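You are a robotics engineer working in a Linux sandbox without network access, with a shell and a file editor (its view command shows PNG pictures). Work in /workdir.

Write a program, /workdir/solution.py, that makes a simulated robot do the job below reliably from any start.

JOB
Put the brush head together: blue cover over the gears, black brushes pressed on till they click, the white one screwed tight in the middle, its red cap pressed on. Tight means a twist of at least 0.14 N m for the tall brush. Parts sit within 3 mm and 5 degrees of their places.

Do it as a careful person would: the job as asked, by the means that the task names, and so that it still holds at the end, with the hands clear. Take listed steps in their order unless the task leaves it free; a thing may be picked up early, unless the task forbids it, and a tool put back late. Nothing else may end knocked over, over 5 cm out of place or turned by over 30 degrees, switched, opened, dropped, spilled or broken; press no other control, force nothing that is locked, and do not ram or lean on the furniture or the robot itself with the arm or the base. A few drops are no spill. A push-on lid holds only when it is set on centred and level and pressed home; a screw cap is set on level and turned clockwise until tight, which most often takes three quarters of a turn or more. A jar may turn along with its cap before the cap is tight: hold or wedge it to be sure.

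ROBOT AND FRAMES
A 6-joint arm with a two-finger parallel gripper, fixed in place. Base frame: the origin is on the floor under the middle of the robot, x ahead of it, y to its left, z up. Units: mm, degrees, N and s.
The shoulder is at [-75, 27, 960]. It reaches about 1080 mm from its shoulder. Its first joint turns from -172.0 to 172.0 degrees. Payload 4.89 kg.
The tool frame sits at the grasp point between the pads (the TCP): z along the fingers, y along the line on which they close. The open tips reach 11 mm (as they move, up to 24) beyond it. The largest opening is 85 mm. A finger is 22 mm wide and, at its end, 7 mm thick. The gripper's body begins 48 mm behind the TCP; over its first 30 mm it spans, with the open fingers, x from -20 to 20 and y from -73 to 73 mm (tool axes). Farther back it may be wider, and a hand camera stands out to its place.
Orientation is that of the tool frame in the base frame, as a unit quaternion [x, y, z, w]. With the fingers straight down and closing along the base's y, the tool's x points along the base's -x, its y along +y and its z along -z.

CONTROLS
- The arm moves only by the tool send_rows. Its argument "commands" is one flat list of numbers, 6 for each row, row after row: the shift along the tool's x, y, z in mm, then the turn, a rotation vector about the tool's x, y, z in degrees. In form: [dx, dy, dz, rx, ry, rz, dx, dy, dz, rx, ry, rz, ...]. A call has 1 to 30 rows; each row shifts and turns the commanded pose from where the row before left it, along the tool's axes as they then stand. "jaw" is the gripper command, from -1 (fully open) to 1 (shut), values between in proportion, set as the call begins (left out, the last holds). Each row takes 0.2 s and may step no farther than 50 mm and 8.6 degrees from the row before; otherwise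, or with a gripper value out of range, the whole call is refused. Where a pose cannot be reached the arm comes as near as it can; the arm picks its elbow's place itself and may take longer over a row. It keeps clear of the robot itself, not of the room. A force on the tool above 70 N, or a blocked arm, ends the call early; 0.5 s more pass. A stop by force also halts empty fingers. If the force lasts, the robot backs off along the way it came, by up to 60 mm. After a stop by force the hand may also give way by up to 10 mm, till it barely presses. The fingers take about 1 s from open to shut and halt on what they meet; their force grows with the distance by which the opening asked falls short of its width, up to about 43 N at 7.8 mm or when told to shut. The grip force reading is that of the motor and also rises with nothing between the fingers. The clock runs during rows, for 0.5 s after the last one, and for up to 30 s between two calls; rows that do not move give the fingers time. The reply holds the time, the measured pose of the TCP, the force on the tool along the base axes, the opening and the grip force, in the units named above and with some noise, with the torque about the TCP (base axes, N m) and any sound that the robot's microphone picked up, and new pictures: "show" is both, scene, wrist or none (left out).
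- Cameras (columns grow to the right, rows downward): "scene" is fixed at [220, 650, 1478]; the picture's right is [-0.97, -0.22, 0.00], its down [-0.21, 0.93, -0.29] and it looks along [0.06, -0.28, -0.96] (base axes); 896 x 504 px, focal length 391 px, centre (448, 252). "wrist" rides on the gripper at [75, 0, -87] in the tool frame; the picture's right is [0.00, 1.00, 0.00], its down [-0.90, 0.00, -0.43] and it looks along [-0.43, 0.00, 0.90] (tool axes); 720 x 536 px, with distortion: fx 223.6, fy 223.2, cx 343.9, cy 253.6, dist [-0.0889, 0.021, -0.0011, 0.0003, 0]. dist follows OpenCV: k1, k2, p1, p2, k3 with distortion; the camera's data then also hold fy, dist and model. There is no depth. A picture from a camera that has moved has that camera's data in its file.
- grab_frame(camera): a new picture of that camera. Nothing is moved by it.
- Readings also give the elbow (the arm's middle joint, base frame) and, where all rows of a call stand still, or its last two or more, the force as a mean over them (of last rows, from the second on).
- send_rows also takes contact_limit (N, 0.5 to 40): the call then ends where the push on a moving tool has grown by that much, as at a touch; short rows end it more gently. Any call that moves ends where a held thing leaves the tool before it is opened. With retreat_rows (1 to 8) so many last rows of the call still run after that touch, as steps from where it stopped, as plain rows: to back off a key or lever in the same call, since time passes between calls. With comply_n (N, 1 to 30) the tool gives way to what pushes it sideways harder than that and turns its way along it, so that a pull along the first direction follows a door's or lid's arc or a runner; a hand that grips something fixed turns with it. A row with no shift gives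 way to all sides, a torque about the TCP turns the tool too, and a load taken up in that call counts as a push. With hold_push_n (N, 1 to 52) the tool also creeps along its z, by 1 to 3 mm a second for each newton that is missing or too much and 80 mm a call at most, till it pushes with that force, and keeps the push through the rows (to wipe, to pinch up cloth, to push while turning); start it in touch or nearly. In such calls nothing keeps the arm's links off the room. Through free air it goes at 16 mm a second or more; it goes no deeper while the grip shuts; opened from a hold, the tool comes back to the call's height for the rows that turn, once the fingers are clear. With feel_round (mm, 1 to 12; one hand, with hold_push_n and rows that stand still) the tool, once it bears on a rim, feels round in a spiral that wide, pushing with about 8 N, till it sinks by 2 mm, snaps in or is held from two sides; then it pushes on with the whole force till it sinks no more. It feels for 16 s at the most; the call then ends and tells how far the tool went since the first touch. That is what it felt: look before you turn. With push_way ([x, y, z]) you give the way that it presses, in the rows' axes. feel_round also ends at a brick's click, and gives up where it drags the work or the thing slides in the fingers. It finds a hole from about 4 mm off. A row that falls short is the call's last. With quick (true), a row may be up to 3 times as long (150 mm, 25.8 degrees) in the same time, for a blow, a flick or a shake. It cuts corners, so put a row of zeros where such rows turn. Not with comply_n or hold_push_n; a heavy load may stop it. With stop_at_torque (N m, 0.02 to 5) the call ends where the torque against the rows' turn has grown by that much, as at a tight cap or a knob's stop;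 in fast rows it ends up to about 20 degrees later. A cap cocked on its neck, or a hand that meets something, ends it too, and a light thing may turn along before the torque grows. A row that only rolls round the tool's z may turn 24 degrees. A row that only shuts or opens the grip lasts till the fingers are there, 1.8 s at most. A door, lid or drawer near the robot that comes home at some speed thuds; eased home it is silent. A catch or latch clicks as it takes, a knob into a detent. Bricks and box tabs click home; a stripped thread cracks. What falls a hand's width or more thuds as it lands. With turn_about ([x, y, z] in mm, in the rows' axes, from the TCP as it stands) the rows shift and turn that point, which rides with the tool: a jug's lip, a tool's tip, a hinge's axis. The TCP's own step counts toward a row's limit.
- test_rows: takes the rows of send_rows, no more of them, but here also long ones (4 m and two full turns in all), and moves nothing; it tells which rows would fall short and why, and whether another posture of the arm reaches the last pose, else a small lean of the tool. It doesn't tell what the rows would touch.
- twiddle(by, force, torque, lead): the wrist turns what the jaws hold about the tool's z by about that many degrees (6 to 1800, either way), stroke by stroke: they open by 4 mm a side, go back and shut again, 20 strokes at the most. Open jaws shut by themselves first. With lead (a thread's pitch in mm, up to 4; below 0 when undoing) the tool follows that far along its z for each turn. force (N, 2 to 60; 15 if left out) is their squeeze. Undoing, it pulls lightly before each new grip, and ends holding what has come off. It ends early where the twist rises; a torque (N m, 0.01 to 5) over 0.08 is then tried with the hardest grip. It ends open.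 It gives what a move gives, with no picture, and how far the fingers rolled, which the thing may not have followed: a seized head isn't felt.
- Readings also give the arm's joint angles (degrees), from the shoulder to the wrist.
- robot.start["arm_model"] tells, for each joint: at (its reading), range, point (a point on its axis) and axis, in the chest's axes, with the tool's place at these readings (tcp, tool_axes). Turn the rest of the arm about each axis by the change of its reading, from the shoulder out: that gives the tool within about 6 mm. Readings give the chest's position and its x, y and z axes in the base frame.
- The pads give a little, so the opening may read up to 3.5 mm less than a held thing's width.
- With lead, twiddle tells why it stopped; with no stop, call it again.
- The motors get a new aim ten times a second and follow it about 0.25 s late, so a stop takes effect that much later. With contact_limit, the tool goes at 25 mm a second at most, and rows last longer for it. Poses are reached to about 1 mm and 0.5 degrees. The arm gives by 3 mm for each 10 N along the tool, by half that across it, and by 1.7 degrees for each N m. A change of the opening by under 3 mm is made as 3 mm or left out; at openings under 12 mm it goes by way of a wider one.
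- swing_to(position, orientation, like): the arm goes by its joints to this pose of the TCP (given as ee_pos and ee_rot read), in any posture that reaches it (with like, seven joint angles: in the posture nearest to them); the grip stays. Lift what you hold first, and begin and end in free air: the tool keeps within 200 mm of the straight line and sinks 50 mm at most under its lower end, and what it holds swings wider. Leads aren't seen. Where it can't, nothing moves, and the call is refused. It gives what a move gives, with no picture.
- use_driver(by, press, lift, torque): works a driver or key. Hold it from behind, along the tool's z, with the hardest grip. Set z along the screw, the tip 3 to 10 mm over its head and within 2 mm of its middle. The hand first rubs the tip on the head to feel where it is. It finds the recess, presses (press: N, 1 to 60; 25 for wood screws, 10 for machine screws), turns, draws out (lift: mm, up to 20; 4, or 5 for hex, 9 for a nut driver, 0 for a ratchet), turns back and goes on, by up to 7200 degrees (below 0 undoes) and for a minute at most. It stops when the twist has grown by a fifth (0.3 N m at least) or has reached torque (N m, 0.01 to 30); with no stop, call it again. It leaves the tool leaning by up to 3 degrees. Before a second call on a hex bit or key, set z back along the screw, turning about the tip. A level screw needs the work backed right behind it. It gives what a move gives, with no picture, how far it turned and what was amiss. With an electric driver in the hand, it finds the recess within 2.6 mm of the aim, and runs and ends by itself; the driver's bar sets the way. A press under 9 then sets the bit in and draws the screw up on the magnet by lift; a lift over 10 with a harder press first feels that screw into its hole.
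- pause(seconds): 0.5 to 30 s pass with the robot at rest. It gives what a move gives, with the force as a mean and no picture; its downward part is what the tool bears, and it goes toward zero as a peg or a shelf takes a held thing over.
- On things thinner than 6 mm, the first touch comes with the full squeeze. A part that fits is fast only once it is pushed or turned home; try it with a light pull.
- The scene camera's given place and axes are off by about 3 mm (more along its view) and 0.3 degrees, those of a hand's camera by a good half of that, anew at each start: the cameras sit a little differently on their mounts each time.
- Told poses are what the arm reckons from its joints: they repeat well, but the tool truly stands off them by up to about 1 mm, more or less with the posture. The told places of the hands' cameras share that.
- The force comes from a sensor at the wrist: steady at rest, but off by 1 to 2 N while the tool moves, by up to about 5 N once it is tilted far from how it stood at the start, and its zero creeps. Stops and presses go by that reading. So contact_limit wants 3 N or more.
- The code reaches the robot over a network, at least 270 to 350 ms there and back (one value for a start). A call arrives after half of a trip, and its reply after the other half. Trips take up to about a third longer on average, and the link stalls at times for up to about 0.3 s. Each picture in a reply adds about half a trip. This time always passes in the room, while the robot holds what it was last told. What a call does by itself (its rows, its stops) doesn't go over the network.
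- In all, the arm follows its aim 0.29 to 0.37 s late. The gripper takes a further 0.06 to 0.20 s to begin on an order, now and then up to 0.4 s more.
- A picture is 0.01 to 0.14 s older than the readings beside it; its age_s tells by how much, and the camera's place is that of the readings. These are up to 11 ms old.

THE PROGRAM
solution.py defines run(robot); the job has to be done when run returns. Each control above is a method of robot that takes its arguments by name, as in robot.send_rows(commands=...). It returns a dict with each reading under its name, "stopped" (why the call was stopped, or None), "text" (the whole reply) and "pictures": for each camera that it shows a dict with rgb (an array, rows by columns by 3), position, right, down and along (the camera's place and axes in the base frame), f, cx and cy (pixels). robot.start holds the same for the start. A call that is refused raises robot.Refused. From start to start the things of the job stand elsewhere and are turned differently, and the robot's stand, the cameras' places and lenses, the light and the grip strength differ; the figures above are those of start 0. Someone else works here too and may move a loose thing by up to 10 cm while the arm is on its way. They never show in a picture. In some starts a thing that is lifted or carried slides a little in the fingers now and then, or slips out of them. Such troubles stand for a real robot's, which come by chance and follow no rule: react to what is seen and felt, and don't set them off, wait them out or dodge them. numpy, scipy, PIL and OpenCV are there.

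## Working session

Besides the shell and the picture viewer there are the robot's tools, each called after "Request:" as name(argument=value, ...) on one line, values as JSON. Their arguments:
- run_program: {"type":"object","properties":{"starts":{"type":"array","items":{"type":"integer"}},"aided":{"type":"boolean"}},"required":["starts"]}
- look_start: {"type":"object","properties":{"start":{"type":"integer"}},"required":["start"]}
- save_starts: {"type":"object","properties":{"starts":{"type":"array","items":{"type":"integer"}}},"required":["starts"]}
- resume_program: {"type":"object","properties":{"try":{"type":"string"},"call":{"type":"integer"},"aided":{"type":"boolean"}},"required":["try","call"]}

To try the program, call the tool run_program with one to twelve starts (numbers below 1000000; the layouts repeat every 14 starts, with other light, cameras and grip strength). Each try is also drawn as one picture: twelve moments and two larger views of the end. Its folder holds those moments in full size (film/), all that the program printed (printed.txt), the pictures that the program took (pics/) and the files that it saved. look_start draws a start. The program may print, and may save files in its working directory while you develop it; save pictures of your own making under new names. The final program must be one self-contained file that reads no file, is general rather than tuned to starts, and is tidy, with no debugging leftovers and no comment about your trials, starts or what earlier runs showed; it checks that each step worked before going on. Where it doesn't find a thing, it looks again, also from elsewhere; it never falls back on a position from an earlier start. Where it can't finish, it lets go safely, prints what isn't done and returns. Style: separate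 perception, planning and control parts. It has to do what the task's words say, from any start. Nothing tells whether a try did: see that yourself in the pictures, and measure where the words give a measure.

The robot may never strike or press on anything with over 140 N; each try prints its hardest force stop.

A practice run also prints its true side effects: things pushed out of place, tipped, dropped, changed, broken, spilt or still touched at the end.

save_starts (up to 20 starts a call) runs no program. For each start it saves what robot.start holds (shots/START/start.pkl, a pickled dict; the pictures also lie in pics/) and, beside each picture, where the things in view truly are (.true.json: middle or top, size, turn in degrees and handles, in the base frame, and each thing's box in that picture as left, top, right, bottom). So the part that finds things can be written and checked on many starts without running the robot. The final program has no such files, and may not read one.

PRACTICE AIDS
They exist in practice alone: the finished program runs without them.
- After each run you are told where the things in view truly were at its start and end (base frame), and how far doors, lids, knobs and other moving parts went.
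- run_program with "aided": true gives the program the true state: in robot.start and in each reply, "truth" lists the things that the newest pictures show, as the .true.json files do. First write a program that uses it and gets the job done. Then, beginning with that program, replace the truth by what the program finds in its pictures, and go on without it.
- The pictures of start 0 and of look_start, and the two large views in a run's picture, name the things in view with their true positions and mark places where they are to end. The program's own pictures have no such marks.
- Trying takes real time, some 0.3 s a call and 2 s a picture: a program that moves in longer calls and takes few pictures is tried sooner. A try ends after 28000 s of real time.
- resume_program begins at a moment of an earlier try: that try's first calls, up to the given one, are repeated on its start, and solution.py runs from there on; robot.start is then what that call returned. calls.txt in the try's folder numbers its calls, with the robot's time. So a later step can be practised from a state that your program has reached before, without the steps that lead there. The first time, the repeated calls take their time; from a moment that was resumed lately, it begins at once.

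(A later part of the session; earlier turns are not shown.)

```bash
cd /workdir && wc -l src/*.py dev/*.py && cat build.sh && cat src/a_head.py src/b_view.py
```

```text
  124 src/a_head.py
   95 src/b_view.py
  188 src/c_fit.py
  197 src/d_find.py
  340 src/e_plan.py
   89 src/f_arm.py
  399 src/g_job.py
   80 dev/base0.py
   34 dev/cam0.py
   42 dev/debug.py
   37 dev/exp0.py
   34 dev/lib.py
   11 dev/mont.py
    6 dev/pk.py
    8 dev/surv_view.py
   11 dev/t1.py
 1695 total
#!/bin/bash
cd /workdir; cat src/[a-z]_*.py > solution.py
if [ "$1" != final ]; then
sed -i 's/^\( *\)\(rise = max(0, rise - THREAD_PITCH \* stroke.*\)$/\1\2; _log("  stroke twist %.2f"%twist, change[:3], squeeze)/' solution.py
cat dev/debug.py >> solution.py; [ -n "$1" ] && cat $1 >> solution.py; fi
python -c "import solution" ; rm -rf __pycache__
"""Assemble the brush head: gear cover, four black brushes, white brush, red cap.

Units are mm, degrees and N. A pose is a 4 x 4 matrix in the base frame. The z axis of a part
points up once the part is mounted.

The file has five parts: geometry, perception, planning, control and the job itself.
"""
import itertools
from collections import namedtuple

import cv2
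import numpy as np
from scipy.spatial.transform import Rotation

# ======================================================================================
# Geometry: poses, the parts and the robot
# ======================================================================================

X, Y, Z = np.eye(3)


def unit(v):
    v = np.asarray(v, float)
    return v / np.maximum(np.linalg.norm(v, axis=-1, keepdims=True), 1e-9)


def pose(position=(0, 0, 0), rotation=np.eye(3)):
    matrix = np.eye(4)
    matrix[:3, :3], matrix[:3, 3] = rotation, position
    return matrix


def turn(axis, degrees):
    return pose(rotation=Rotation.from_rotvec(unit(axis) * np.radians(degrees)).as_matrix())


def aimed(position, z_axis, x_hint=None):
    """The pose with this z axis whose x axis is nearest to the hint."""
    z = unit(z_axis)
    hint = np.eye(3)[np.argmin(abs(z))] if x_hint is None else np.asarray(x_hint, float)
    x = unit(hint - z * (hint @ z))
    return pose(position, np.column_stack([x, np.cross(z, x), z]))


def inverse(matrix):
    return pose(-matrix[:3, 3] @ matrix[:3, :3], matrix[:3, :3].T)


def apply(matrix, points):
    return np.asarray(points, float) @ matrix[:3, :3].T + matrix[:3, 3]


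def moved(matrix, shift):
    return pose(shift) @ matrix


def screw(step):
    """The pose for a shift and a rotation vector in degrees."""
    return pose(step[:3], Rotation.from_rotvec(np.radians(step[3:])).as_matrix())


def step_between(start, end):
    relative = inverse(start) @ end
    return np.r_[relative[:3, 3], np.degrees(Rotation.from_matrix(relative[:3, :3]).as_rotvec())]


def angle_between(a, b):
    return np.degrees(np.arccos(np.clip(unit(a) @ unit(b), -1, 1)))


def distance(a, b):
    return np.linalg.norm(a[:3, 3] - b[:3, 3])


def ramp(value, zero, one):
    return np.clip((value - zero) / (one - zero), 0, 1)


# A round part is a stack of drums along its z axis, measured from its middle.
Drum = namedtuple("Drum", "radius low high colour rounding", defaults=[0])
Kind = namedtuple("Kind", "name colour drums")

BLACK = Kind("black brush", "black", (Drum(26, -36, 50, "black"), Drum(11.5, -74, -36, "grey"),
                                      Drum(11, 50, 74, "grey")))
WHITE = Kind("white brush", "cream", (Drum(27, -61, 59, "cream"), Drum(11.5, -98, -61, "grey"),
                                      Drum(11, 59, 84, "grey"), Drum(5.5, 84, 98, "grey")))
CAP = Kind("red cap", "red", (Drum(15, -12, 12, "red", 5),))
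COVER = Kind("blue cover", "blue", ())      # origin: middle of the plate's top; fins along x
DRIVE = Kind("drive", "cream", ())          # origin: top of the middle gear

BENCH_TOP, BENCH_DEPTH, BENCH_LENGTH = 750, 382, 1380
BOARD_HALF, BOARD_TOP, PEG_TOP = (125, 85), 758, 774
PEGS = [(x, y) for x in (-85, 0, 85) for y in (-43, 43)]
GEAR_TOP, GEAR_RADIUS = 779, 28.5
SPINDLES = 42.4 * np.array([[0, 0, 0], [1, 1, 0], [-1, 1, 0], [-1, -1, 0], [1, -1, 0]])
SPINDLE_TIPS = (810, 822, 822, 822, 822)
COVER_HALF, COVER_THICKNESS, HOLE_RADIUS = 78, 4, 10
FIN_MIDDLE, FIN_HALF = np.array([60, 0, 10]), np.array([15, 4, 10])
COVER_SEAT, BRUSH_SEAT, CAP_SEAT = 787, 790, 974

CAMERA_IN_TOOL = np.array([75, 0, -87])
FULL_OPENING = 85


def knuckle(opening):
    """The tool z of the fingers' last joint, which swings forward as they close."""
    return -77.5 + np.sqrt(57.5 ** 2 - (opening / 2 - 5.7) ** 2)


def fingertip(opening):
    return knuckle(opening) + 44.5


def finger_balls(opening):
    """Balls (x, y, z, radius in the tool frame) that fill both fingers."""
    y, z = opening / 2, knuckle(opening)
    balls = [(x, y + 3.7, z + along, 4) for x in (-7.3, 0, 7.3) for along in (40.8, 33, 25, 17, 10)]
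    balls += [(x, y + out, z + along, 8) for x in (-5.5, 5.5)
              for out, along in ((9, 2), (12, 11), (20, 0), (25, -7))]
    for share in (0.25, 0.5, 0.75):
        balls += [(x, 13 + share * (y - 5.5), -77.5 + share * (z + 77.5), 8) for x in (-12, 12)]
        balls.append((0, 58 + share * (y - 32.5), -80 + share * (z + 73), 13))
    balls = np.array(balls)
    return np.vstack([balls, balls * [1, -1, 1, 1]])


# ======================================================================================
# Perception
# ======================================================================================

def sample(image, pixels, outside=0.0):
    """Bilinear values of an image at an array of pixels, rows by columns by 2."""
    pixels = np.clip(pixels, -1e4, 1e4).astype(np.float32)
    return cv2.remap(image, pixels[..., 0], pixels[..., 1], cv2.INTER_LINEAR,
                     borderMode=cv2.BORDER_CONSTANT, borderValue=outside)


def blur(image, sigma):
    return cv2.GaussianBlur(image, (0, 0), sigma)


def grey_balance(pictures):
    """The colour that the steel of the bench has in these pictures, at unit brightness."""
    pixels = np.vstack([picture["rgb"][:260:2, 250:440:2].reshape(-1, 3) for picture in pictures])
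    pixels = pixels.astype(np.float32)
    light = pixels.mean(1)
    plain = (np.ptp(pixels, axis=1) < 0.18 * light) & (light > 50) & (light < 190)
    if plain.sum() < 100:
        return np.ones(3, np.float32)
    return np.median(pixels[plain] / light[plain, None], axis=0)


class View:
    """A picture of the hand camera: its lens, its place and maps of how well colours match."""

    def __init__(self, picture, opening, tool, balance, mount=np.eye(4)):
        self.focal = np.array([picture["f"], picture.get("fy", picture["f"])])
        self.centre = np.array([picture["cx"], picture["cy"]])
        self.lens = picture.get("dist", [0] * 5)
        self.told = aimed(picture["position"], picture["along"], picture["right"])
        self.camera = self.told @ mount
        self.tool = tool
        self.clear = np.zeros(picture["rgb"].shape[:2], np.float32)
        self.clear[3:380, 3:-3] = 1
        fingers = finger_balls(opening)
        self.hide(apply(tool, fingers[:, :3]), fingers[:, 3] + 2.5)
        self.rgb = blur(picture["rgb"].astype(np.float32), 0.7) / balance
        self._map_colours()

    def _map_colours(self):
        """match: how well a pixel has a colour, 0 to 1. tone: a map that drops at its border."""
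        red, green, blue = self.rgb.transpose(2, 0, 1)
        light = self.rgb.mean(2)
        colourful = np.ptp(self.rgb, axis=2) / (light + 25)
        glare = blur(ramp(light, 215, 230), 1.0)
        warm = blur((red - blue) / (light + 8) * (1 - glare), 1.3)
        plain = ramp(blur(abs(red - green) / (light + 8), 1.0), 0.13, 0.07)
        cream = ramp(warm, 0.03, 0.11) * plain * ramp(blur(light, 2.0), 20, 40)
        redness = (red - np.maximum(green, blue)) / (red + 15)
        self.match = {
            "dark": ramp(np.log(light + 1), np.log(110), np.log(22)) * ramp(colourful, 0.45, 0.25),
            "green": ramp((green - np.maximum(red, blue)) / (green + 20), 0.06, 0.16),
            "black": ramp(blur(light, 0.8), 75, 40) * ramp(colourful, 0.45, 0.25),
            "cream": cream,
            "gear": np.maximum(cream, 0.7 * glare),
            "red": ramp(redness, 0.12, 0.35),
            "blue": ramp((blue - np.maximum(red, green)) / (blue + 20), 0.12, 0.35),
            "grey": ramp(colourful, 0.4, 0.25) * (1 - 0.7 * cream),
        }
        self.tone = {"black": -light, "cream": 100 * cream, "gear": blur(light, 1.6),
                     "red": 150 * np.maximum(redness, 0), "blue": blue - (red + green) / 2,
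                     "grey": self.rgb}

    @property
    def eye(self):
        return self.camera[:3, 3]

    def project(self, points):
        local = (np.asarray(points, float) - self.eye) @ self.camera[:3, :3]
        x, y = np.moveaxis(local[..., :2] / np.maximum(local[..., 2:], 1), -1, 0)
        k1, k2, p1, p2, k3 = self.lens
        r = x * x + y * y
        gain = 1 + r * (k1 + r * (k2 + r * k3))
        bent = np.stack([x * gain + 2 * p1 * x * y + p2 * (r + 2 * x * x),
                         y * gain + p1 * (r + 2 * y * y) + 2 * p2 * x * y], -1)
        return bent * self.focal + self.centre

    def hide(self, centres, radii):
        """Leave out what these balls cover in the picture."""
        depths = (centres - self.eye) @ self.camera[:3, 2]
        for pixel, depth, radius in zip(self.project(centres), depths, radii):
            if depth > radius and abs(pixel).max() < 2000:
                cv2.circle(self.clear, tuple(int(v) for v in pixel.round()),
                           int(self.focal[0] * radius / depth + 1), 0, -1)

    def look_up(self, colour, points):
        """How well the colour matches at a grid of points; nan where they are not in sight."""
        pixels = self.project(points)
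        return np.where(sample(self.clear, pixels) > 0.5, sample(self.match[colour], pixels), np.nan)
```

```bash
cd /workdir && cat src/c_fit.py src/d_find.py
```

```text
# ---- Outlines: the edges that a thing shows to an eye, in the thing's own frame -------

Edge = namedtuple("Edge", "colour points tangents outward")


def spokes(count):
    angles = np.linspace(0, 2 * np.pi, count, endpoint=False)
    return np.column_stack([np.cos(angles), np.sin(angles), np.zeros(count)])


def keep(edge, mask):
    return Edge(edge.colour, *(np.broadcast_to(field, edge.points.shape)[mask] for field in edge[1:]))


def sight_lines(points, eye):
    """Points on the way from each point to the eye."""
    return points[:, None] + np.arange(2, 80, 3)[:, None] * unit(eye - points)[:, None]


def round_outline(kind, eye):
    edges = []
    for drum in kind.drums:
        lean = np.arccos(min(1, drum.radius / max(np.hypot(*eye[:2]), 1e-6)))
        heights = np.arange(drum.low + 2, drum.high - drum.rounding - 1, 3 if drum.radius < 20 else 5)[:, None]
        for angle in np.arctan2(eye[1], eye[0]) + (lean * np.array([-1, 1]) if lean else np.empty(0)):
            out = np.array([np.cos(angle), np.sin(angle), 0])
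            edges.append(Edge(drum.colour, drum.radius * out + heights * Z, Z, out))
        out = spokes(32 if drum.radius > 8 else 12)
        for height, way, rounding in ((drum.low, -Z, 0), (drum.high, Z, drum.rounding)):
            points = drum.radius * out + height * Z - rounding * (out + way)
            side, face = ((eye - points) * out).sum(1) > 0, (eye - points) @ way > 0
            normals = unit(np.cross(np.cross(Z, out), eye - points))
            points = points + rounding * normals * np.sign((normals * (out + way)).sum(1, keepdims=True))
            shown = side | face if drum.colour == "grey" else side ^ face
            edges.append(keep(Edge(drum.colour, points, np.cross(Z, out), out + way), shown))
    visible = []
    for edge in edges:
        lines = sight_lines(edge.points, eye)
        radii, heights = np.hypot(lines[..., 0], lines[..., 1]), lines[..., 2]
        covered = [(radii < drum.radius - 0.5) & (heights > drum.low + 0.2) & (heights < drum.high - 0.2)
                   for drum in kind.drums]
        visible.append(keep(edge, ~np.any(covered, axis=(0, 2)) | (len(kind.drums) == 1)))
    return visible


def cover_outline(eye):
    edges = []
    for out in spokes(4):
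        along = np.cross(Z, out)
        depth = COVER_THICKNESS if eye @ out > COVER_HALF else 0
        points = COVER_HALF * out + np.arange(-72, 73, 6)[:, None] * along - depth * Z
        edges.append(keep(Edge("blue", points, along, out), (abs(points[:, 1]) > 14) | (abs(out[1]) > 0.5)))
    out = spokes(16)
    for centre in SPINDLES:
        far_wall = (eye - centre) @ out.T < HOLE_RADIUS
        points = centre + HOLE_RADIUS * out - COVER_THICKNESS * far_wall[:, None] * Z
        edges.append(Edge("blue", points, np.cross(Z, out), -out))
    return edges


def drive_outline(eye):
    out, edges = spokes(48), []
    for centre in SPINDLES:
        points = centre + GEAR_RADIUS * out
        gaps = np.sort(np.linalg.norm(points[:, None] - SPINDLES, axis=2), axis=1)[:, 1]
        edges.append(keep(Edge("gear", points, np.cross(Z, out), out), gaps > GEAR_RADIUS + 9))
    return edges


def outline(kind, where, view):
    """The edges of a thing in the base frame, one Edge for each colour."""
    eye = apply(inverse(where), view.eye)
    edges = (cover_outline(eye) if kind is COVER else drive_outline(eye) if kind is DRIVE
             else round_outline(kind, eye))
    merged = []
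    for colour in sorted({edge.colour for edge in edges}):
        points, tangents, outward = (
            np.vstack([np.broadcast_to(edge[field], edge.points.shape) for edge in edges if edge.colour == colour])
            for field in (1, 2, 3))
        if len(points):
            merged.append(Edge(colour, apply(where, points), tangents @ where[:3, :3].T, outward @ where[:3, :3].T))
    return merged


# ---- Fitting: move an outline till it lies on the edges in the pictures ---------------

FAINT_EDGE = {"black": 2.5, "cream": 5, "gear": 4, "red": 6, "blue": 4, "grey": 3}
EDGE_BLUR = {"black": 1.5, "cream": 2.0, "gear": 1.0, "red": 1.0, "blue": 1.0, "grey": 1.0}

Probe = namedtuple("Probe", "points slopes offsets strengths scatter view")
Fit = namedtuple("Fit", "kind pose support count")


def probe(view, edge, reach):
    """Look across each point of an edge for borders up to reach pixels away.

    slopes tells how many pixels a point moves across the edge for each mm along a base axis.
    """
    pixels = view.project(edge.points)
    along = unit(view.project(edge.points + 0.1 * edge.tangents) - pixels)
    across = along[:, ::-1] * [1, -1]
    slopes = np.column_stack([((view.project(edge.points + 0.1 * axis) - pixels) * across).sum(1) / 0.1
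                              for axis in (X, Y, Z)])
    sense = np.where((slopes * edge.outward).sum(1) < 0, -1, 1)[:, None]
    steps = np.arange(-reach - 3, reach + 4)
    grid = pixels[:, None] + steps[:, None] * (sense * across)[:, None]
    tone = sum(sample(view.tone[edge.colour], grid + side * along[:, None]) for side in (-1.5, 0, 1.5)) / 3
    match, clear = sample(view.match[edge.colour], grid), sample(view.clear, grid)
    drop = (tone[:, 1:-3] - tone[:, 3:-1]) / 2
    if drop.ndim == 3:
        drop = np.sqrt((drop ** 2).mean(2))
    before, here, after = drop[:, :-2], drop[:, 1:-1], drop[:, 2:]
    peak = (here > before) & (here >= after) & (here > 0)
    offsets = steps[3:-3] + np.where(peak, 0.5 * (after - before) / np.maximum(2 * here - before - after, 1e-6), 0)
    strengths = peak * here ** 2 / (here ** 2 + FAINT_EDGE[edge.colour] ** 2) * match[:, :-6]
    strengths *= clear[:, :-6] * clear[:, 6:]
    if edge.colour in ("red", "blue"):
        strengths *= 1 - 0.8 * match[:, 6:]
    seen = clear[:, reach:reach + 7].min(1) > 0.5
    return Probe(edge.points[seen], (sense * slopes)[seen], offsets[seen], strengths[seen],
                 EDGE_BLUR[edge.colour], view)


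def probes(kind, where, views, reach):
    found = [probe(view, edge, reach) for view in views for edge in outline(kind, where, view)]
    return [p for p in found if len(p.points)]


def sensitivity(found, pivot):
    """Pixels across the edge for each mm and degree that the points move about the pivot."""
    moments = np.cross(found.points - pivot[:3, 3], found.slopes) * np.pi / 180
    return np.hstack([found.slopes @ pivot[:3, :3], moments @ pivot[:3, :3]])


def solve_step(found, jacobians, reach, so_far, spread):
    """The step that best brings probes onto their borders, the whole move held within spread."""
    jacobian = np.vstack(jacobians)
    offsets, strengths = np.vstack([p.offsets for p in found]), np.vstack([p.strengths for p in found])
    scatter = np.concatenate([np.full(len(p.points), p.scatter) for p in found])
    stiffness = 1 / np.asarray(spread, float) ** 2
    step = np.zeros(len(stiffness))
    for width in np.geomspace(reach / 2, reach / 4, 5):
        widths = np.hypot(width, 0.6 * scatter)[:, None]
        shares = strengths * np.exp(-0.5 * ((offsets - (jacobian @ step)[:, None]) / widths) ** 2)
        total = shares.sum(1) + 1e-9
        weights = total / (total + 0.25) / (3 * scatter ** 2)
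        targets = (shares * offsets).sum(1) / total
        step = np.linalg.solve((jacobian.T * weights) @ jacobian + np.diag(stiffness),
                               jacobian.T @ (weights * targets) - stiffness * so_far)
    return step


def rate(kind, where, views):
    """support is the share of the outline in sight that lies on a border of the right colour."""
    hits = [(p.strengths * np.exp(-0.5 * (p.offsets / (1.2 * p.scatter)) ** 2)).max(1)
            for p in probes(kind, where, views, 4)]
    hits = np.concatenate(hits + [np.empty(0)])
    return Fit(kind, where, hits.sum() / (len(hits) + 8), len(hits))


def fit(kind, guess, views, spread=(15, 15, 15, 12, 12, 12), pivot=None, reaches=(12, 8, 5, 3, 3)):
    """Refine a pose. spread: how far it is likely off, along and about the pivot's axes."""
    pivot = guess if pivot is None else pivot
    where, so_far = guess, np.zeros(6)
    for reach in reaches:
        found = probes(kind, where, views, reach)
        if not found:
            break
        frame = pivot @ pose(so_far[:3])
        so_far += solve_step(found, [sensitivity(p, frame) for p in found], reach, so_far, spread)
        where = pivot @ screw(so_far) @ inverse(pivot) @ guess
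    return rate(kind, where, views)


def calibrate(drive, views):
    """Fit the drive together with the camera's offset on its mount; returns both poses."""
    spread = (10, 10, 0.5, 0.02, 0.02, 5, 2, 2, 4, 0.2, 0.2, 0.2)
    so_far = np.zeros(12)
    for reach in (8, 6, 4, 4, 4):
        where = drive @ screw(so_far[:6])
        found = probes(DRIVE, where, views, reach)
        jacobians = [np.hstack([sensitivity(p, where), -sensitivity(p, p.view.camera)]) for p in found]
        so_far += solve_step(found, jacobians, reach, so_far, spread)
        for view in views:
            view.camera = view.told @ screw(so_far[6:])
    return drive @ screw(so_far[:6]), screw(so_far[6:])


# ---- Finding: first guesses from maps of the bench, then fits -------------------------

Bench = namedtuple("Bench", "front back end")

CELL = 4
MAP_X, MAP_Y = np.arange(160, 960, CELL), np.arange(-200, 1300, CELL)


def level(height):
    return np.stack(np.meshgrid(MAP_X, MAP_Y, [height]), -1)[:, :, 0].astype(float)


def colour_map(views, colour, height, strict=0.5):
    """How much of this colour the views see at this height; strict weighs the one that sees least."""
    layers = np.array([view.look_up(colour, level(height)) for view in views])
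    seen = np.isfinite(layers).sum(0)
    mean = np.nansum(layers, 0) / np.maximum(seen, 1)
    least = np.where(np.isfinite(layers), layers, 1).min(0) * (seen > 0)
    return ((1 - strict) * mean + strict * least).astype(np.float32)


def best_places(image, bench, shape, yaws, count, floor, apart):
    """Slide a shape over a map at each yaw; returns (x, y, yaw) of the best matches.

    shape(x, y) gives the masks of the shape's inside and of the margin round it.
    """
    x, y = np.meshgrid(*[np.arange(-168, 169, CELL)] * 2)
    scores = []
    for yaw in np.radians(yaws):
        inside, margin = shape(x * np.cos(yaw) + y * np.sin(yaw), y * np.cos(yaw) - x * np.sin(yaw))
        kernel = inside / inside.sum() - 0.8 * margin / margin.sum()
        scores.append(cv2.filter2D(image, -1, kernel.astype(np.float32), borderType=cv2.BORDER_REPLICATE))
    best, which = np.max(scores, 0) * on_bench(bench, level(0), 25), np.argmax(scores, 0)
    places = []
    while len(places) < count and best.max() > floor:
        row, column = np.unravel_index(best.argmax(), best.shape)
        places.append((MAP_X[column], MAP_Y[row], yaws[which[row, column]]))
        cv2.circle(best, (int(column), int(row)), apart // CELL, 0, -1)
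    return places


def oblong(half_length, half_width):
    def shape(x, y):
        outside = np.maximum(abs(x) - half_length, abs(y) - half_width)
        return outside < -3, (outside > 4) & (outside < 14)
    return shape


def disc(radius):
    def shape(x, y):
        outside = np.hypot(x, y) - radius
        return outside < -2, (outside > 6) & (outside < 16)
    return shape


def gears(x, y):
    radii = np.min([np.hypot(x - cx, y - cy) for cx, cy, _ in SPINDLES], 0)
    return (radii > 10) & (radii < 26), (radii > 33) & (np.maximum(abs(x), abs(y)) < 72)


def straight_steps(views, axis, span):
    """For each row or column of the map: how clearly a step in colour runs along it."""
    totals = []
    for view in views:
        pixels = view.project(level(BENCH_TOP))
        shade = np.log(sample(view.rgb, pixels) + 20)
        shade[sample(view.clear, pixels) < 0.5] = np.nan
        near, wide = (np.linalg.norm(np.roll(shade, gap, axis) - np.roll(shade, -gap, axis), axis=2) for gap in (1, 3))
        steps = np.minimum(np.minimum(near, wide) - 0.3 * wide, 0.3).compress(span, 1 - axis)
        totals.append([np.nansum(steps, 1 - axis), np.isfinite(steps).sum(1 - axis)])
    total, count = np.sum(totals, 0)
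    return np.maximum(total, 0) / (count + 20)


def find_bench(views):
    """The front and back edges of the bench (x) and its end (y)."""
    steps = straight_steps(views, 1, MAP_Y > 0)
    backs = np.interp(MAP_X + BENCH_DEPTH, MAP_X, steps, right=0)
    front = float(MAP_X[np.argmax(steps * backs)])
    steps = straight_steps(views, 0, (MAP_X > front + 20) & (MAP_X < front + BENCH_DEPTH - 20))
    return Bench(front, front + BENCH_DEPTH, float(MAP_Y[np.argmax(steps * (MAP_Y < 160))]))


def on_bench(bench, points, overhang=0):
    x, y = points[..., 0], points[..., 1]
    return (x > bench.front - overhang) & (x < bench.back + overhang) & (y > bench.end - overhang)


def find_board(views, bench):
    """The pose of the green board with the pegs, or None."""
    places = best_places(colour_map(views, "green", BOARD_TOP, 0), bench, oblong(*BOARD_HALF),
                         range(0, 180, 3), 2, 0.25, 150)
    nearest = min(places, key=lambda place: place[1], default=None)
    return nearest and moved(turn(Z, nearest[2]), (*nearest[:2], 0))


def drive_fits(views, bench):
    places = best_places(colour_map(views, "gear", GEAR_TOP), bench, gears, range(0, 90, 5), 4, 0.25, 40)
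    return [fit(DRIVE, moved(turn(Z, yaw), (x, y, GEAR_TOP)), views, (10, 10, 2, 0.02, 0.02, 5), reaches=(6, 4, 3))
            for x, y, yaw in places]


def fin_evidence(cover, views):
    """The contrast within the blue at the places where the fins would stand."""
    x, y = np.meshgrid(np.arange(-13, 13.1, 2), np.arange(-12, 12.1))
    total = 0
    for view, side in itertools.product(views, (-1, 1)):
        points = np.stack([side * FIN_MIDDLE[0] + x, y, np.full_like(x, 10)], -1)
        pixels = view.project(apply(cover, points))
        usable = sample(view.clear * view.match["blue"], pixels) > 0.9
        shade = np.log(sample(view.rgb[..., 2], pixels) + 5)
        pairs = usable[1:] & usable[:-1]
        total += (abs(np.diff(shade, axis=0)) * pairs).sum() / (pairs.sum() + 50)
    return total


def cover_fits(views, bench):
    fits = []
    for x, y, yaw in best_places(colour_map(views, "blue", 772), bench, oblong(COVER_HALF, COVER_HALF),
                                 range(0, 90, 5), 2, 0.4, 80):
        found = fit(COVER, moved(turn(Z, yaw), (x, y, 772)), views, reaches=(16, 12, 8, 5, 3, 3))
        where = max((found.pose, found.pose @ turn(Z, 90)), key=lambda p: fin_evidence(p, views))
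        fits.append(fit(COVER, where, views, reaches=(3, 3)))
    return fits


def end_for_end(kind, where):
    """The other way round, with the main drum in the same place."""
    middle = (kind.drums[0].low + kind.drums[0].high) / 2 * Z
    return where @ pose(middle) @ turn(X, 180) @ pose(-middle)


def fit_either_way(kind, guess, views):
    first = fit(kind, guess, views)
    if first.support < 0.2:
        return first
    return max((fit(kind, where, views, reaches=(5, 3)) for where in (first.pose, end_for_end(kind, first.pose))),
               key=lambda found: found.support)


def brush_fits(kind, views, bench):
    bristles, colour = kind.drums[0], "dark" if kind is BLACK else kind.colour
    middle, half = (bristles.low + bristles.high) / 2, (bristles.high - bristles.low) / 2
    lying = best_places(colour_map(views, colour, 780), bench, oblong(half, bristles.radius),
                        range(0, 180, 10), 10, 0.3, 44)
    guesses = [aimed((x, y, 780), turn(Z, yaw)[:3, 0]) for x, y, yaw in lying]
    height = BOARD_TOP - kind.drums[1].low + middle
    column = np.mean([colour_map(views, colour, height + share * half, 0.2) for share in (-0.8, -0.3, 0.3, 0.8)], 0)
    guesses += [pose((x, y, height)) for x, y, _ in best_places(column, bench, disc(bristles.radius), [0], 4, 0.2, 44)]
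    return [fit_either_way(kind, guess @ pose(-middle * Z), views) for guess in guesses]


def cap_fits(views, bench):
    fits = []
    for x, y, _ in best_places(colour_map(views, "red", 767), bench, disc(14), [0], 3, 0.35, 40):
        fits.append(fit(CAP, pose((x, y, 766)), views, (10, 10, 10, 25, 25, 1), reaches=(8, 5, 3, 3, 3)))
    return fits


def filling(found, views):
    """How well the colour matches all over a round part's main drum."""
    drum = found.kind.drums[0]
    heights = np.linspace(drum.low + 5, drum.high - 5, 8)[:, None, None] * Z
    points = apply(found.pose, heights + 0.7 * drum.radius * spokes(8))
    matches = np.array([view.look_up(drum.colour, points) for view in views])
    return np.nansum(matches) / (np.isfinite(matches).sum() + 1)


def sightings(thing, views):
    """The number of views that show most of a thing."""
    points = apply(thing.pose, 35 * np.vstack([np.eye(3), -np.eye(3)]))[None]
    return sum(sample(view.clear, view.project(points)).mean() > 0.7 for view in views)


def overlap(a, b):
    """Whether two fitted parts would have to share their room."""
    if not a.kind.drums or not b.kind.drums:
        return a.kind is b.kind
    cores = [apply(f.pose, np.linspace(f.kind.drums[0].low + 12, f.kind.drums[0].high - 12, 9)[:, None] * Z)
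             for f in (a, b)]
    gap = np.linalg.norm(cores[0][:, None] - cores[1], axis=2).min()
    return gap < 0.75 * (a.kind.drums[0].radius + b.kind.drums[0].radius)


def find(kind, views, bench):
    """All the things of one kind that the views show, the clearest first."""
    fits = (drive_fits(views, bench) if kind is DRIVE else cover_fits(views, bench) if kind is COVER
            else cap_fits(views, bench) if kind is CAP else brush_fits(kind, views, bench))
    accepted = []
    for found in sorted(fits, key=lambda f: -f.support):
        if (found.support > 0.36 and sightings(found, views) > (kind is not COVER) and on_bench(bench, found.pose[:3, 3], 20) and found.pose[2, 3] > BENCH_TOP
                and (not kind.drums or filling(found, views) > 0.45)
                and not any(overlap(found, other) for other in accepted)):
            accepted.append(found)
    return accepted
```

```bash
cd /workdir && cat src/e_plan.py src/f_arm.py
```

```text
# ======================================================================================
# Planning
# ======================================================================================

# ---- Kinematics of the arm, in the posture with the elbow up --------------------------

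SHOULDER = np.array([60, 0, 960.0])
UPPER_ARM, FOREARM, SIDE_STEP, WRIST_LINK, HAND_LENGTH = 425, 392, 134, 100, 242.1
JOINT_LOW, JOINT_HIGH = np.array([-165, -90, 9, -60, 14, -172]), np.array([165, 108, 158, 266, 164, 172])


def arm_frames(joints):
    """The tool's pose, the points elbow, first and last wrist joint, and the arm plane's normal."""
    q1, q2, q3, q4, q5, q6 = np.radians(joints)
    out, side = np.array([np.cos(q1), np.sin(q1), 0]), np.array([-np.sin(q1), np.cos(q1), 0])
    elbow = SHOULDER + UPPER_ARM * (np.sin(q2) * out + np.cos(q2) * Z)
    wrist = elbow + FOREARM * (np.sin(q2 + q3) * out + np.cos(q2 + q3) * Z)
    pitch = q2 + q3 - q4
    link, down = np.cos(pitch) * out - np.sin(pitch) * Z, -np.sin(pitch) * out - np.cos(pitch) * Z
    hand = wrist + SIDE_STEP * side + WRIST_LINK * link
    z = np.sin(q5) * down + np.cos(q5) * side
    rolled = np.cos(q5) * down - np.sin(q5) * side
    x, y = -np.cos(q6) * link - np.sin(q6) * rolled, np.sin(q6) * link - np.cos(q6) * rolled
    return pose(hand + HAND_LENGTH * z, np.column_stack([x, y, z])), elbow, wrist, hand, side


def joints_for(tool):
    """The joint angles for a pose of the tool, or None if it is out of reach."""
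    z = tool[:3, 2]
    hand = tool[:3, 3] - HAND_LENGTH * z - SHOULDER
    if np.hypot(*hand[:2]) < SIDE_STEP + 20:
        return None
    q1 = np.arctan2(hand[1], hand[0]) - np.arcsin(SIDE_STEP / np.hypot(*hand[:2]))
    out, side = np.array([np.cos(q1), np.sin(q1), 0]), np.array([-np.sin(q1), np.cos(q1), 0])
    pitch = np.arctan2(-z @ out, -z[2])
    link = np.cos(pitch) * out - np.sin(pitch) * Z
    wrist = hand - WRIST_LINK * link
    bend = ((wrist @ out) ** 2 + wrist[2] ** 2 - UPPER_ARM ** 2 - FOREARM ** 2) / (2 * UPPER_ARM * FOREARM)
    if abs(bend) > 1:
        return None
    q3 = np.arccos(bend)
    q2 = np.arctan2(wrist @ out, wrist[2]) - np.arctan2(FOREARM * np.sin(q3), UPPER_ARM + FOREARM * bend)
    q6 = np.arctan2(tool[:3, 1] @ link, -tool[:3, 0] @ link)
    return np.degrees([q1, q2, q3, q2 + q3 - pitch, np.arccos(np.clip(z @ side, -1, 1)), q6])


def within_limits(joints):
    return joints is not None and bool(np.all((joints > JOINT_LOW) & (joints < JOINT_HIGH)))


# ---- Room: solids that the robot's balls have to keep off -----------------------------

Solid = namedtuple("Solid", "pose half round")

HAND_BALLS = np.array([(0, -18, -82, 26), (0, 18, -82, 26), (0, 0, -102, 42), (0, 0, -130, 45), (0, 0, -165, 45),
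                       (0, 0, -200, 52), (80, 0, -98, 30), (55, 0, -120, 22), (-45, 0, -105, 28)], float)
NO_BALLS = np.empty((0, 4))


def block(low, high):
    low, high = np.array(low, float), np.array(high, float)
    return Solid(pose((low + high) / 2), (high - low) / 2, False)


def post(where, radius, low, high):
    return Solid(where @ pose((low + high) / 2 * Z), np.array([radius, 1e3, (high - low) / 2]), True)


def furniture(bench):
    """The bench; behind it a counter with a post, a machine and a shelf; the robot's stand."""
    front, back, end = bench
    return [block((front, end, 0), (back, end + BENCH_LENGTH, BENCH_TOP)),
            block((back + 25, -900, 0), (2000, 2000, 862)),
            block((back + 25, end + 645, 0), (2000, end + 707, 2000)),
            block((back + 105, -900, 0), (2000, 2000, 2000)),
            block((back, -900, 1450), (2000, 2000, 2000)),
            block((-250, -150, 0), (190, 150, 830))]


def board_solids(board):
    return [Solid(board @ pose(BENCH_TOP * Z), np.array([*BOARD_HALF, BOARD_TOP - BENCH_TOP]), False)] + [
        post(board @ pose((x, y, 0)), 6.5, BENCH_TOP, PEG_TOP) for x, y in PEGS]


def solids(kind, where):
    if kind is DRIVE:
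        return [Solid(where @ pose(-13 * Z), np.array([82, 82, 17]), False)] + [
            post(where @ pose(place), 8, 0, tip - GEAR_TOP) for place, tip in zip(SPINDLES, SPINDLE_TIPS)]
    if kind is COVER:
        plate = Solid(where @ pose(-COVER_THICKNESS / 2 * Z), np.array([COVER_HALF, COVER_HALF, COVER_THICKNESS / 2]), False)
        return [plate] + [Solid(where @ pose(FIN_MIDDLE * [side, 1, 1]), FIN_HALF, False) for side in (-1, 1)]
    return [post(where, drum.radius + 0.5, drum.low, drum.high) for drum in kind.drums]


def part_balls(kind, where):
    """Balls that wrap a part."""
    if kind is COVER:
        balls = [(x, y, 0, 16) for x, y in itertools.product(np.linspace(-68, 68, 7), repeat=2)]
        balls += [(side * FIN_MIDDLE[0], 0, 10, 18) for side in (-1, 1)]
    else:
        balls = [(0, 0, z, drum.radius + 3) for drum in kind.drums
                 for z in np.linspace(drum.low + 6, drum.high - 6, int((drum.high - drum.low) / 15) + 1)]
    balls = np.array(balls, float)
    return np.column_stack([apply(where, balls[:, :3]), balls[:, 3]])


class Room:
    """A set of solids, and how far the robot with a given opening and load stays from them."""

    def __init__(self, obstacles, opening, load=NO_BALLS):
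        self.axes = np.array([solid.pose[:3, :3] for solid in obstacles])
        self.origins = np.array([inverse(solid.pose)[:3, 3] for solid in obstacles])
        self.halves = np.array([solid.half for solid in obstacles])
        self.round = np.array([solid.round for solid in obstacles])
        self.hand = np.vstack([finger_balls(opening), HAND_BALLS, load])

    def gap(self, balls):
        local = balls[:, :3] @ self.axes + self.origins[:, None]
        local[self.round, :, 0] = np.hypot(local[self.round, :, 0], local[self.round, :, 1])
        local[self.round, :, 1] = 0
        beyond = abs(local) - self.halves[:, None]
        gaps = np.linalg.norm(np.maximum(beyond, 0), axis=2) + np.minimum(beyond.max(2), 0)
        return (gaps - balls[:, 3]).min()

    def clearance(self, joints):
        tool, elbow, wrist, hand, side = arm_frames(joints)
        centres = apply(tool, self.hand[:, :3])
        forearm = np.linspace(elbow, wrist, 9)
        links = np.vstack([forearm, np.linspace(SHOULDER, elbow, 6) + SIDE_STEP * side,
                           [wrist + share * SIDE_STEP * side for share in (-0.1, 0.5, 1)], hand])
        own = (np.linalg.norm(centres[:, None] - links[:-3], axis=2) - self.hand[:, 3:]).min() - 60
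        return min(own, self.gap(np.vstack([np.column_stack([centres, self.hand[:, 3]]),
                                            np.column_stack([links, np.full(len(links), 64)])])))

    def worst(self, poses):
        """The least clearance along a short series of poses; -inf if the arm can't follow it."""
        joints = [joints_for(tool) for tool in poses]
        if not all(within_limits(q) for q in joints) or abs(np.diff(joints, axis=0)).max(initial=0) > 45:
            return -np.inf
        return min(self.clearance(q) for q in joints)


# ---- Routes ---------------------------------------------------------------------------

def route(room, start, goal, centre=np.zeros(3)):
    """Poses that lead from one free pose to another, or None.

    The point centre of the tool frame goes straight, and no higher than it has to. Failing that
    the joints go straight, with the upper arm raised on the way.
    """
    first, last = joints_for(start), joints_for(goal)
    if first is None or last is None:
        return None
    count = int(max(abs(last - first).max() / 4, distance(start, goal) / 15, 8))
    shares = np.linspace(0, 1, count + 1)
    swing = first + shares[:, None] * (last - first)
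    rise = np.sin(np.pi / 2 * np.minimum(1, 3.5 * np.minimum(shares, 1 - shares)))
    needed = np.minimum(min(room.clearance(first), 14) - 1 + 60 * shares,
                        min(room.clearance(last), 14) - 1 + 60 * (1 - shares)).clip(max=14)
    low, high = np.minimum.reduce([first, last, JOINT_LOW]) - 1, np.maximum.reduce([first, last, JOINT_HIGH]) + 1

    def straight(lift):
        line = np.linspace(apply(start, centre), apply(goal, centre), count + 1) + lift * rise[:, None] * Z
        turns = [arm_frames(q)[0][:3, :3] for q in swing]
        return [joints_for(pose(point - rotation @ centre, rotation)) for point, rotation in zip(line, turns)]

    ways = itertools.chain((straight(lift) for lift in (0, 30, 60, 100, 150, 210)),
                           (swing - np.outer(rise, [0, lean, 0, 0, 0, 0]) for lean in (0, 5, 10, 18, 28)))
    for way in ways:
        if (all(q is not None and np.all((q > low) & (q < high)) for q in way)
                and abs(np.diff(way, axis=0)).max() < 25
                and all(room.clearance(q) >= need for q, need in zip(way, needed))):
            return [arm_frames(q)[0] for q in way[1:]]
    return None


def travel(start, goal):
    """The largest turn of a joint between two poses."""
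    first, last = joints_for(start), joints_for(goal)
    return np.inf if first is None or last is None else abs(last - first).max()


def crowding(clearance, least=1.5):
    """The cost of a clearance."""
    return np.inf if clearance < least else 6 * max(0, 1 - clearance / 14) ** 2


# ---- Places to look from --------------------------------------------------------------

def camera_at(eye, forward, heading):
    """The tool pose that has the camera at eye, its side of the hand toward heading (degrees)."""
    return aimed(eye, forward, turn(Z, heading)[:3, 0]) @ pose(-CAMERA_IN_TOOL)


def lookouts(target, away, lean, bearing, headings):
    """Tool poses with the camera aimed at the target, leaning from straight above toward bearing."""
    way = (turn(Z, bearing) @ turn(Y, lean))[:3, 2]
    return [camera_at(np.asarray(target) + away * way, -way, heading) for heading in headings]


def sweep(shift=0):
    """Poses that survey the bench from end to end, each with stand-ins that lean further."""
    stops = [(500, 50, -8), (560, 210, 0), (480, 340, 0), (560, 470, 0), (470, 590, 8), (510, 720, 24)]
    return [[camera_at((x + shift - 3 * extra, y - 3 * extra, 1110 + extra), turn(X, lean + extra)[:3, :3] @ -Z, -90)
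             for extra in (0, 8, 16)] for x, y, lean in stops]


# ---- Grasps ---------------------------------------------------------------------------

# hold: the tool's pose in the part's frame; width: what the jaws meet; opening: on the way in.
Grasp = namedtuple("Grasp", "hold width opening cost")
Plan = namedtuple("Plan", "cost grasp place")

APPROACH, LIFT = 60, 55


def round_hold(floor, slant, bearing):
    """The hand on a round part, slanted off its axis, the camera toward the part's lower end.

    The lowest corner of the pads stays at the height floor.
    """
    tool = turn(Y, slant) @ aimed((0, 0, 0), -Z, X)
    corner = np.array([22 * np.cos(np.radians(slant)) - 11, 0, floor])
    return turn(Z, bearing) @ moved(tool, corner - apply(tool, (11, 0, fingertip(25))))


def fin_hold(across, slant):
    """The hand on the cover's fin at +x, slanted about the closing line, the camera on top."""
    tool = turn(Z, across) @ turn(Y, slant) @ aimed((0, 0, 0), -Z, -X)
    sine, cosine = np.sin(np.radians(slant)), np.cos(np.radians(slant))
    lowest = turn(Z, across)[:3, 0] * (11 * cosine - 3 * sine) + (FIN_MIDDLE[0], 0, 2.5)
    return moved(tool, lowest - apply(tool, (-11, 0, fingertip(25))))


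def grasps(kind, where):
    """The ways to hold a part that come at it from above, the better ones first."""
    if kind is COVER:
        found = [Grasp(turn(Z, fin) @ fin_hold(across, slant), width, width + 18, extra + slant / 30)
                 for fin in (0, 180) for slant in (0, 12, 24, 36, 46, 56)
                 for across, width, extra in ((90, 30, 0), (270, 30, 0), (0, 8, 0.4))]
    else:
        floor, width = (-9, 30) if kind is CAP else (kind.drums[0].high + 3, 22)
        slants = (0, 15, 30, 45, 60) if kind is CAP else (55, 45, 65, 78, 90)
        upward = (where[:3, :3].T @ Z)[:2]
        top = np.degrees(np.arctan2(upward[1], upward[0]))
        found = [Grasp(round_hold(floor, slant, top + roll), width, width + spare, 0.35 * rank + extra)
                 for rank, slant in enumerate(slants) for roll in range(-180, 180, 15)
                 for spare, extra in ((22, 0), (11, 1))]
    leans = [angle_between((where @ grasp.hold)[:3, 2], -Z) for grasp in found]
    found = [grasp._replace(cost=grasp.cost + max(0, lean - 40) / 25) for grasp, lean in zip(found, leans) if lean < 70]
    return sorted(found, key=lambda grasp: grasp.cost)


def pick_poses(tool):
    return [tool @ pose(-share * APPROACH * Z) for share in (1, 0.6, 0.3, 0.12, 0)] + [
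        moved(tool, share * LIFT * Z) for share in (0.2, 0.5, 1)]


def strain(tool):
    """The cost of a posture near the arm's limits."""
    joints = joints_for(tool)
    return (max(0, 30 - joints[2]) + max(0, abs(joints[4] - 90) - 45) + max(0, abs(joints[5]) - 150)) / 15


def choose_place(room, hold, seat, start):
    """The best of a seat's equivalent places for a part held like this: (cost, place)."""
    best = (np.inf, None)
    for yaw in range(0, 360, 90 if seat.kind is COVER else 15):
        place = seat.pose @ turn(Z, yaw)
        tool = place @ hold
        poses = [moved(tool, share * seat.entry * Z) for share in (1, 0.5, 0)] + [tool @ pose(-35 * Z)]
        cost = crowding(room.worst(poses), 4)
        if cost < np.inf:
            cost += strain(poses[0]) + travel(start, poses[0]) / 90
            best = min(best, (cost, place), key=lambda option: option[0])
    return best


def choose_grasp(part, others, seat, start, failed=()):
    """The best plan to take a part to its seat, unlike the tool poses that have failed, or None."""
    best, rooms = Plan(np.inf, None, None), {}
    for grasp in grasps(part.kind, part.pose):
        if grasp.cost + 1 >= best.cost:
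            break
        tool = part.pose @ grasp.hold
        room = rooms.setdefault(grasp.opening, Room(others, grasp.opening))
        cost = grasp.cost + crowding(room.worst(pick_poses(tool)))
        cost += 3 * sum(np.linalg.norm(step_between(tool, other)) < 20 for other in failed)
        if cost + 1 < best.cost:
            extra, place = choose_place(room, grasp.hold, seat, tool)
            cost += extra + strain(moved(tool, LIFT * Z)) + travel(start, tool) / 400
            best = min(best, Plan(cost, grasp, place), key=lambda plan: plan.cost)
    return best if best.grasp else None


def choose_press(room, top, start):
    """The pose that puts the shut fingertips on a point from above, or None."""
    options = []
    for slant, bearing in itertools.product((0, 15, 30, 45), range(0, 360, 15)):
        tool = turn(Z, bearing) @ turn(Y, slant) @ aimed((0, 0, 0), -Z, X)
        tool = moved(tool, top - apply(tool, (11 if slant else 0, 0, fingertip(0))))
        cost = crowding(room.worst([moved(tool, rise * Z) for rise in (25, -12)]), 0)
        if cost < np.inf:
            options.append((cost + strain(tool) + slant / 60 + travel(start, tool) / 60, tool))
    return min(options, key=lambda option: option[0], default=(0, None))[1]


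def choose_stroke(room, brush, start):
    """How to hold the mounted white brush for clockwise strokes: (hold, degrees a stroke) or None."""
    for slant, stroke in ((0, 120), (15, 120), (15, 90), (28, 90), (28, 60), (40, 60)):
        options = []
        for bearing in range(0, 360, 15):
            hold = round_hold(WHITE.drums[0].high + 4, slant, bearing)
            poses = [brush @ turn(Z, -angle) @ hold for angle in np.linspace(0, stroke, 5)]
            if min(room.worst(poses), room.worst([moved(poses[0], 50 * Z), poses[0]])) > 4:
                options.append((max(strain(tool) for tool in poses) + travel(start, poses[0]) / 200, hold))
        if options:
            return min(options, key=lambda option: option[0])[1], stroke
    return None


# ---- Seats ----------------------------------------------------------------------------

# Heights over the final pose. entry: where the part can come in sideways; mouth: where it first
# can meet a spindle or pin; slack: the most at which a part that has slid on comes to rest.
Seat = namedtuple("Seat", "kind pose entry mouth slack")


def seats(drive):
    """All seats in the order of assembly; the black brushes far from the robot come first."""
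    def above(place, height):
        return drive @ pose(place + (height - GEAR_TOP) * Z)

    black = [Seat(BLACK, above(place, BRUSH_SEAT + 74), 65, 32, 8) for place in SPINDLES[1:]]
    black.sort(key=lambda seat: -np.linalg.norm(seat.pose[:2, 3] - SHOULDER[:2]))
    return [Seat(COVER, above(SPINDLES[0], COVER_SEAT), 75, 39, 3.5), *black,
            Seat(WHITE, above(SPINDLES[0], BRUSH_SEAT + 98), 175, 20, 12),
            Seat(CAP, above(SPINDLES[0], CAP_SEAT + 12), 40, 12, 6.5)]


# ======================================================================================
# Control
# ======================================================================================

class Setback(Exception):
    """A step did not go as planned."""


class Arm:
    """Moves the tool and keeps the newest readings."""

    STILL = np.zeros(6)

    def __init__(self, robot):
        self.robot = robot
        self.clicks = 0
        self._read(robot.start)

    def _read(self, reply):
        self.tool = pose(reply["ee_pos"], Rotation.from_quat(reply["ee_rot"]).as_matrix())
        self.opening = reply["opening"]
        self.force = np.array(reply.get("mean force", reply["force"]), float)
        self.torque = np.array(reply["wrist_torque"], float)
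        self.stopped = reply.get("stopped")
        sounds = [line for line in reply.get("text", "").splitlines() if line.startswith("heard")]
        self.clicks += any("snap" in line or "click" in line for line in sounds)

    def send(self, rows, **options):
        """Send rows; returns whether they ran to their end."""
        for first in range(0, len(rows), 30):
            commands = [float(value) for value in np.ravel(rows[first:first + 30])]
            self._read(self.robot.send_rows(commands=commands, **options))
            if self.stopped:
                return False
        return True

    def _rows(self, poses, pace):
        """Rows through the poses, each of at most pace mm and 8 degrees."""
        def size(a, b):
            step = step_between(a, b)
            return max(np.linalg.norm(step[:3]) / pace, np.linalg.norm(step[3:]) / 8)

        rows, here = [], self.tool
        for index, goal in enumerate(poses):
            if index + 1 < len(poses) and size(here, poses[index + 1]) <= 1:
                continue
            count, step = int(size(here, goal)) + 1, step_between(here, goal)
            stops = [here @ screw(step * share) for share in np.linspace(0, 1, count + 1)]
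            rows += [step_between(a, b) for a, b in zip(stops, stops[1:])]
            here = goal
        return rows

    def follow(self, poses, pace=40):
        """Go through free air and come to rest."""
        if not self.send(self._rows(poses, pace) + [self.STILL] * 2):
            raise Setback(self.stopped)
        miss = step_between(self.tool, poses[-1])
        if np.linalg.norm(miss[:3]) > 6 or np.linalg.norm(miss[3:]) > 3:
            raise Setback("the arm fell short of its goal")

    def feel(self, goal, limit, pace=2):
        """Go straight toward a pose till the tool meets something; returns whether it did."""
        return not self.send(self._rows([goal], pace), contact_limit=limit)

    def nudge(self, shift):
        """Shift the commanded pose along the base axes, also under load, and read the force."""
        count = int(np.linalg.norm(shift) / 4) + 1
        row = np.r_[np.asarray(shift) @ self.tool[:3, :3] / count, 0, 0, 0]
        self.send([row] * count + [self.STILL] * 3)

    def rest(self):
        self.send([self.STILL] * 3)
        return self.force

    def grip(self, opening):
        self.send([self.STILL] * 3, jaw=float(np.clip(1 - 2 * opening / FULL_OPENING, -1, 1)))

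    def unload(self, free):
        """Give way till the force is back at its reading in free air."""
        for _ in range(8):
            push = self.rest() - free
            if np.linalg.norm(push) < 3:
                return
            self.nudge(push * [0.3, 0.3, 0.45])

    def picture(self):
        return self.robot.grab_frame(camera="wrist")["pictures"]["wrist"]
```

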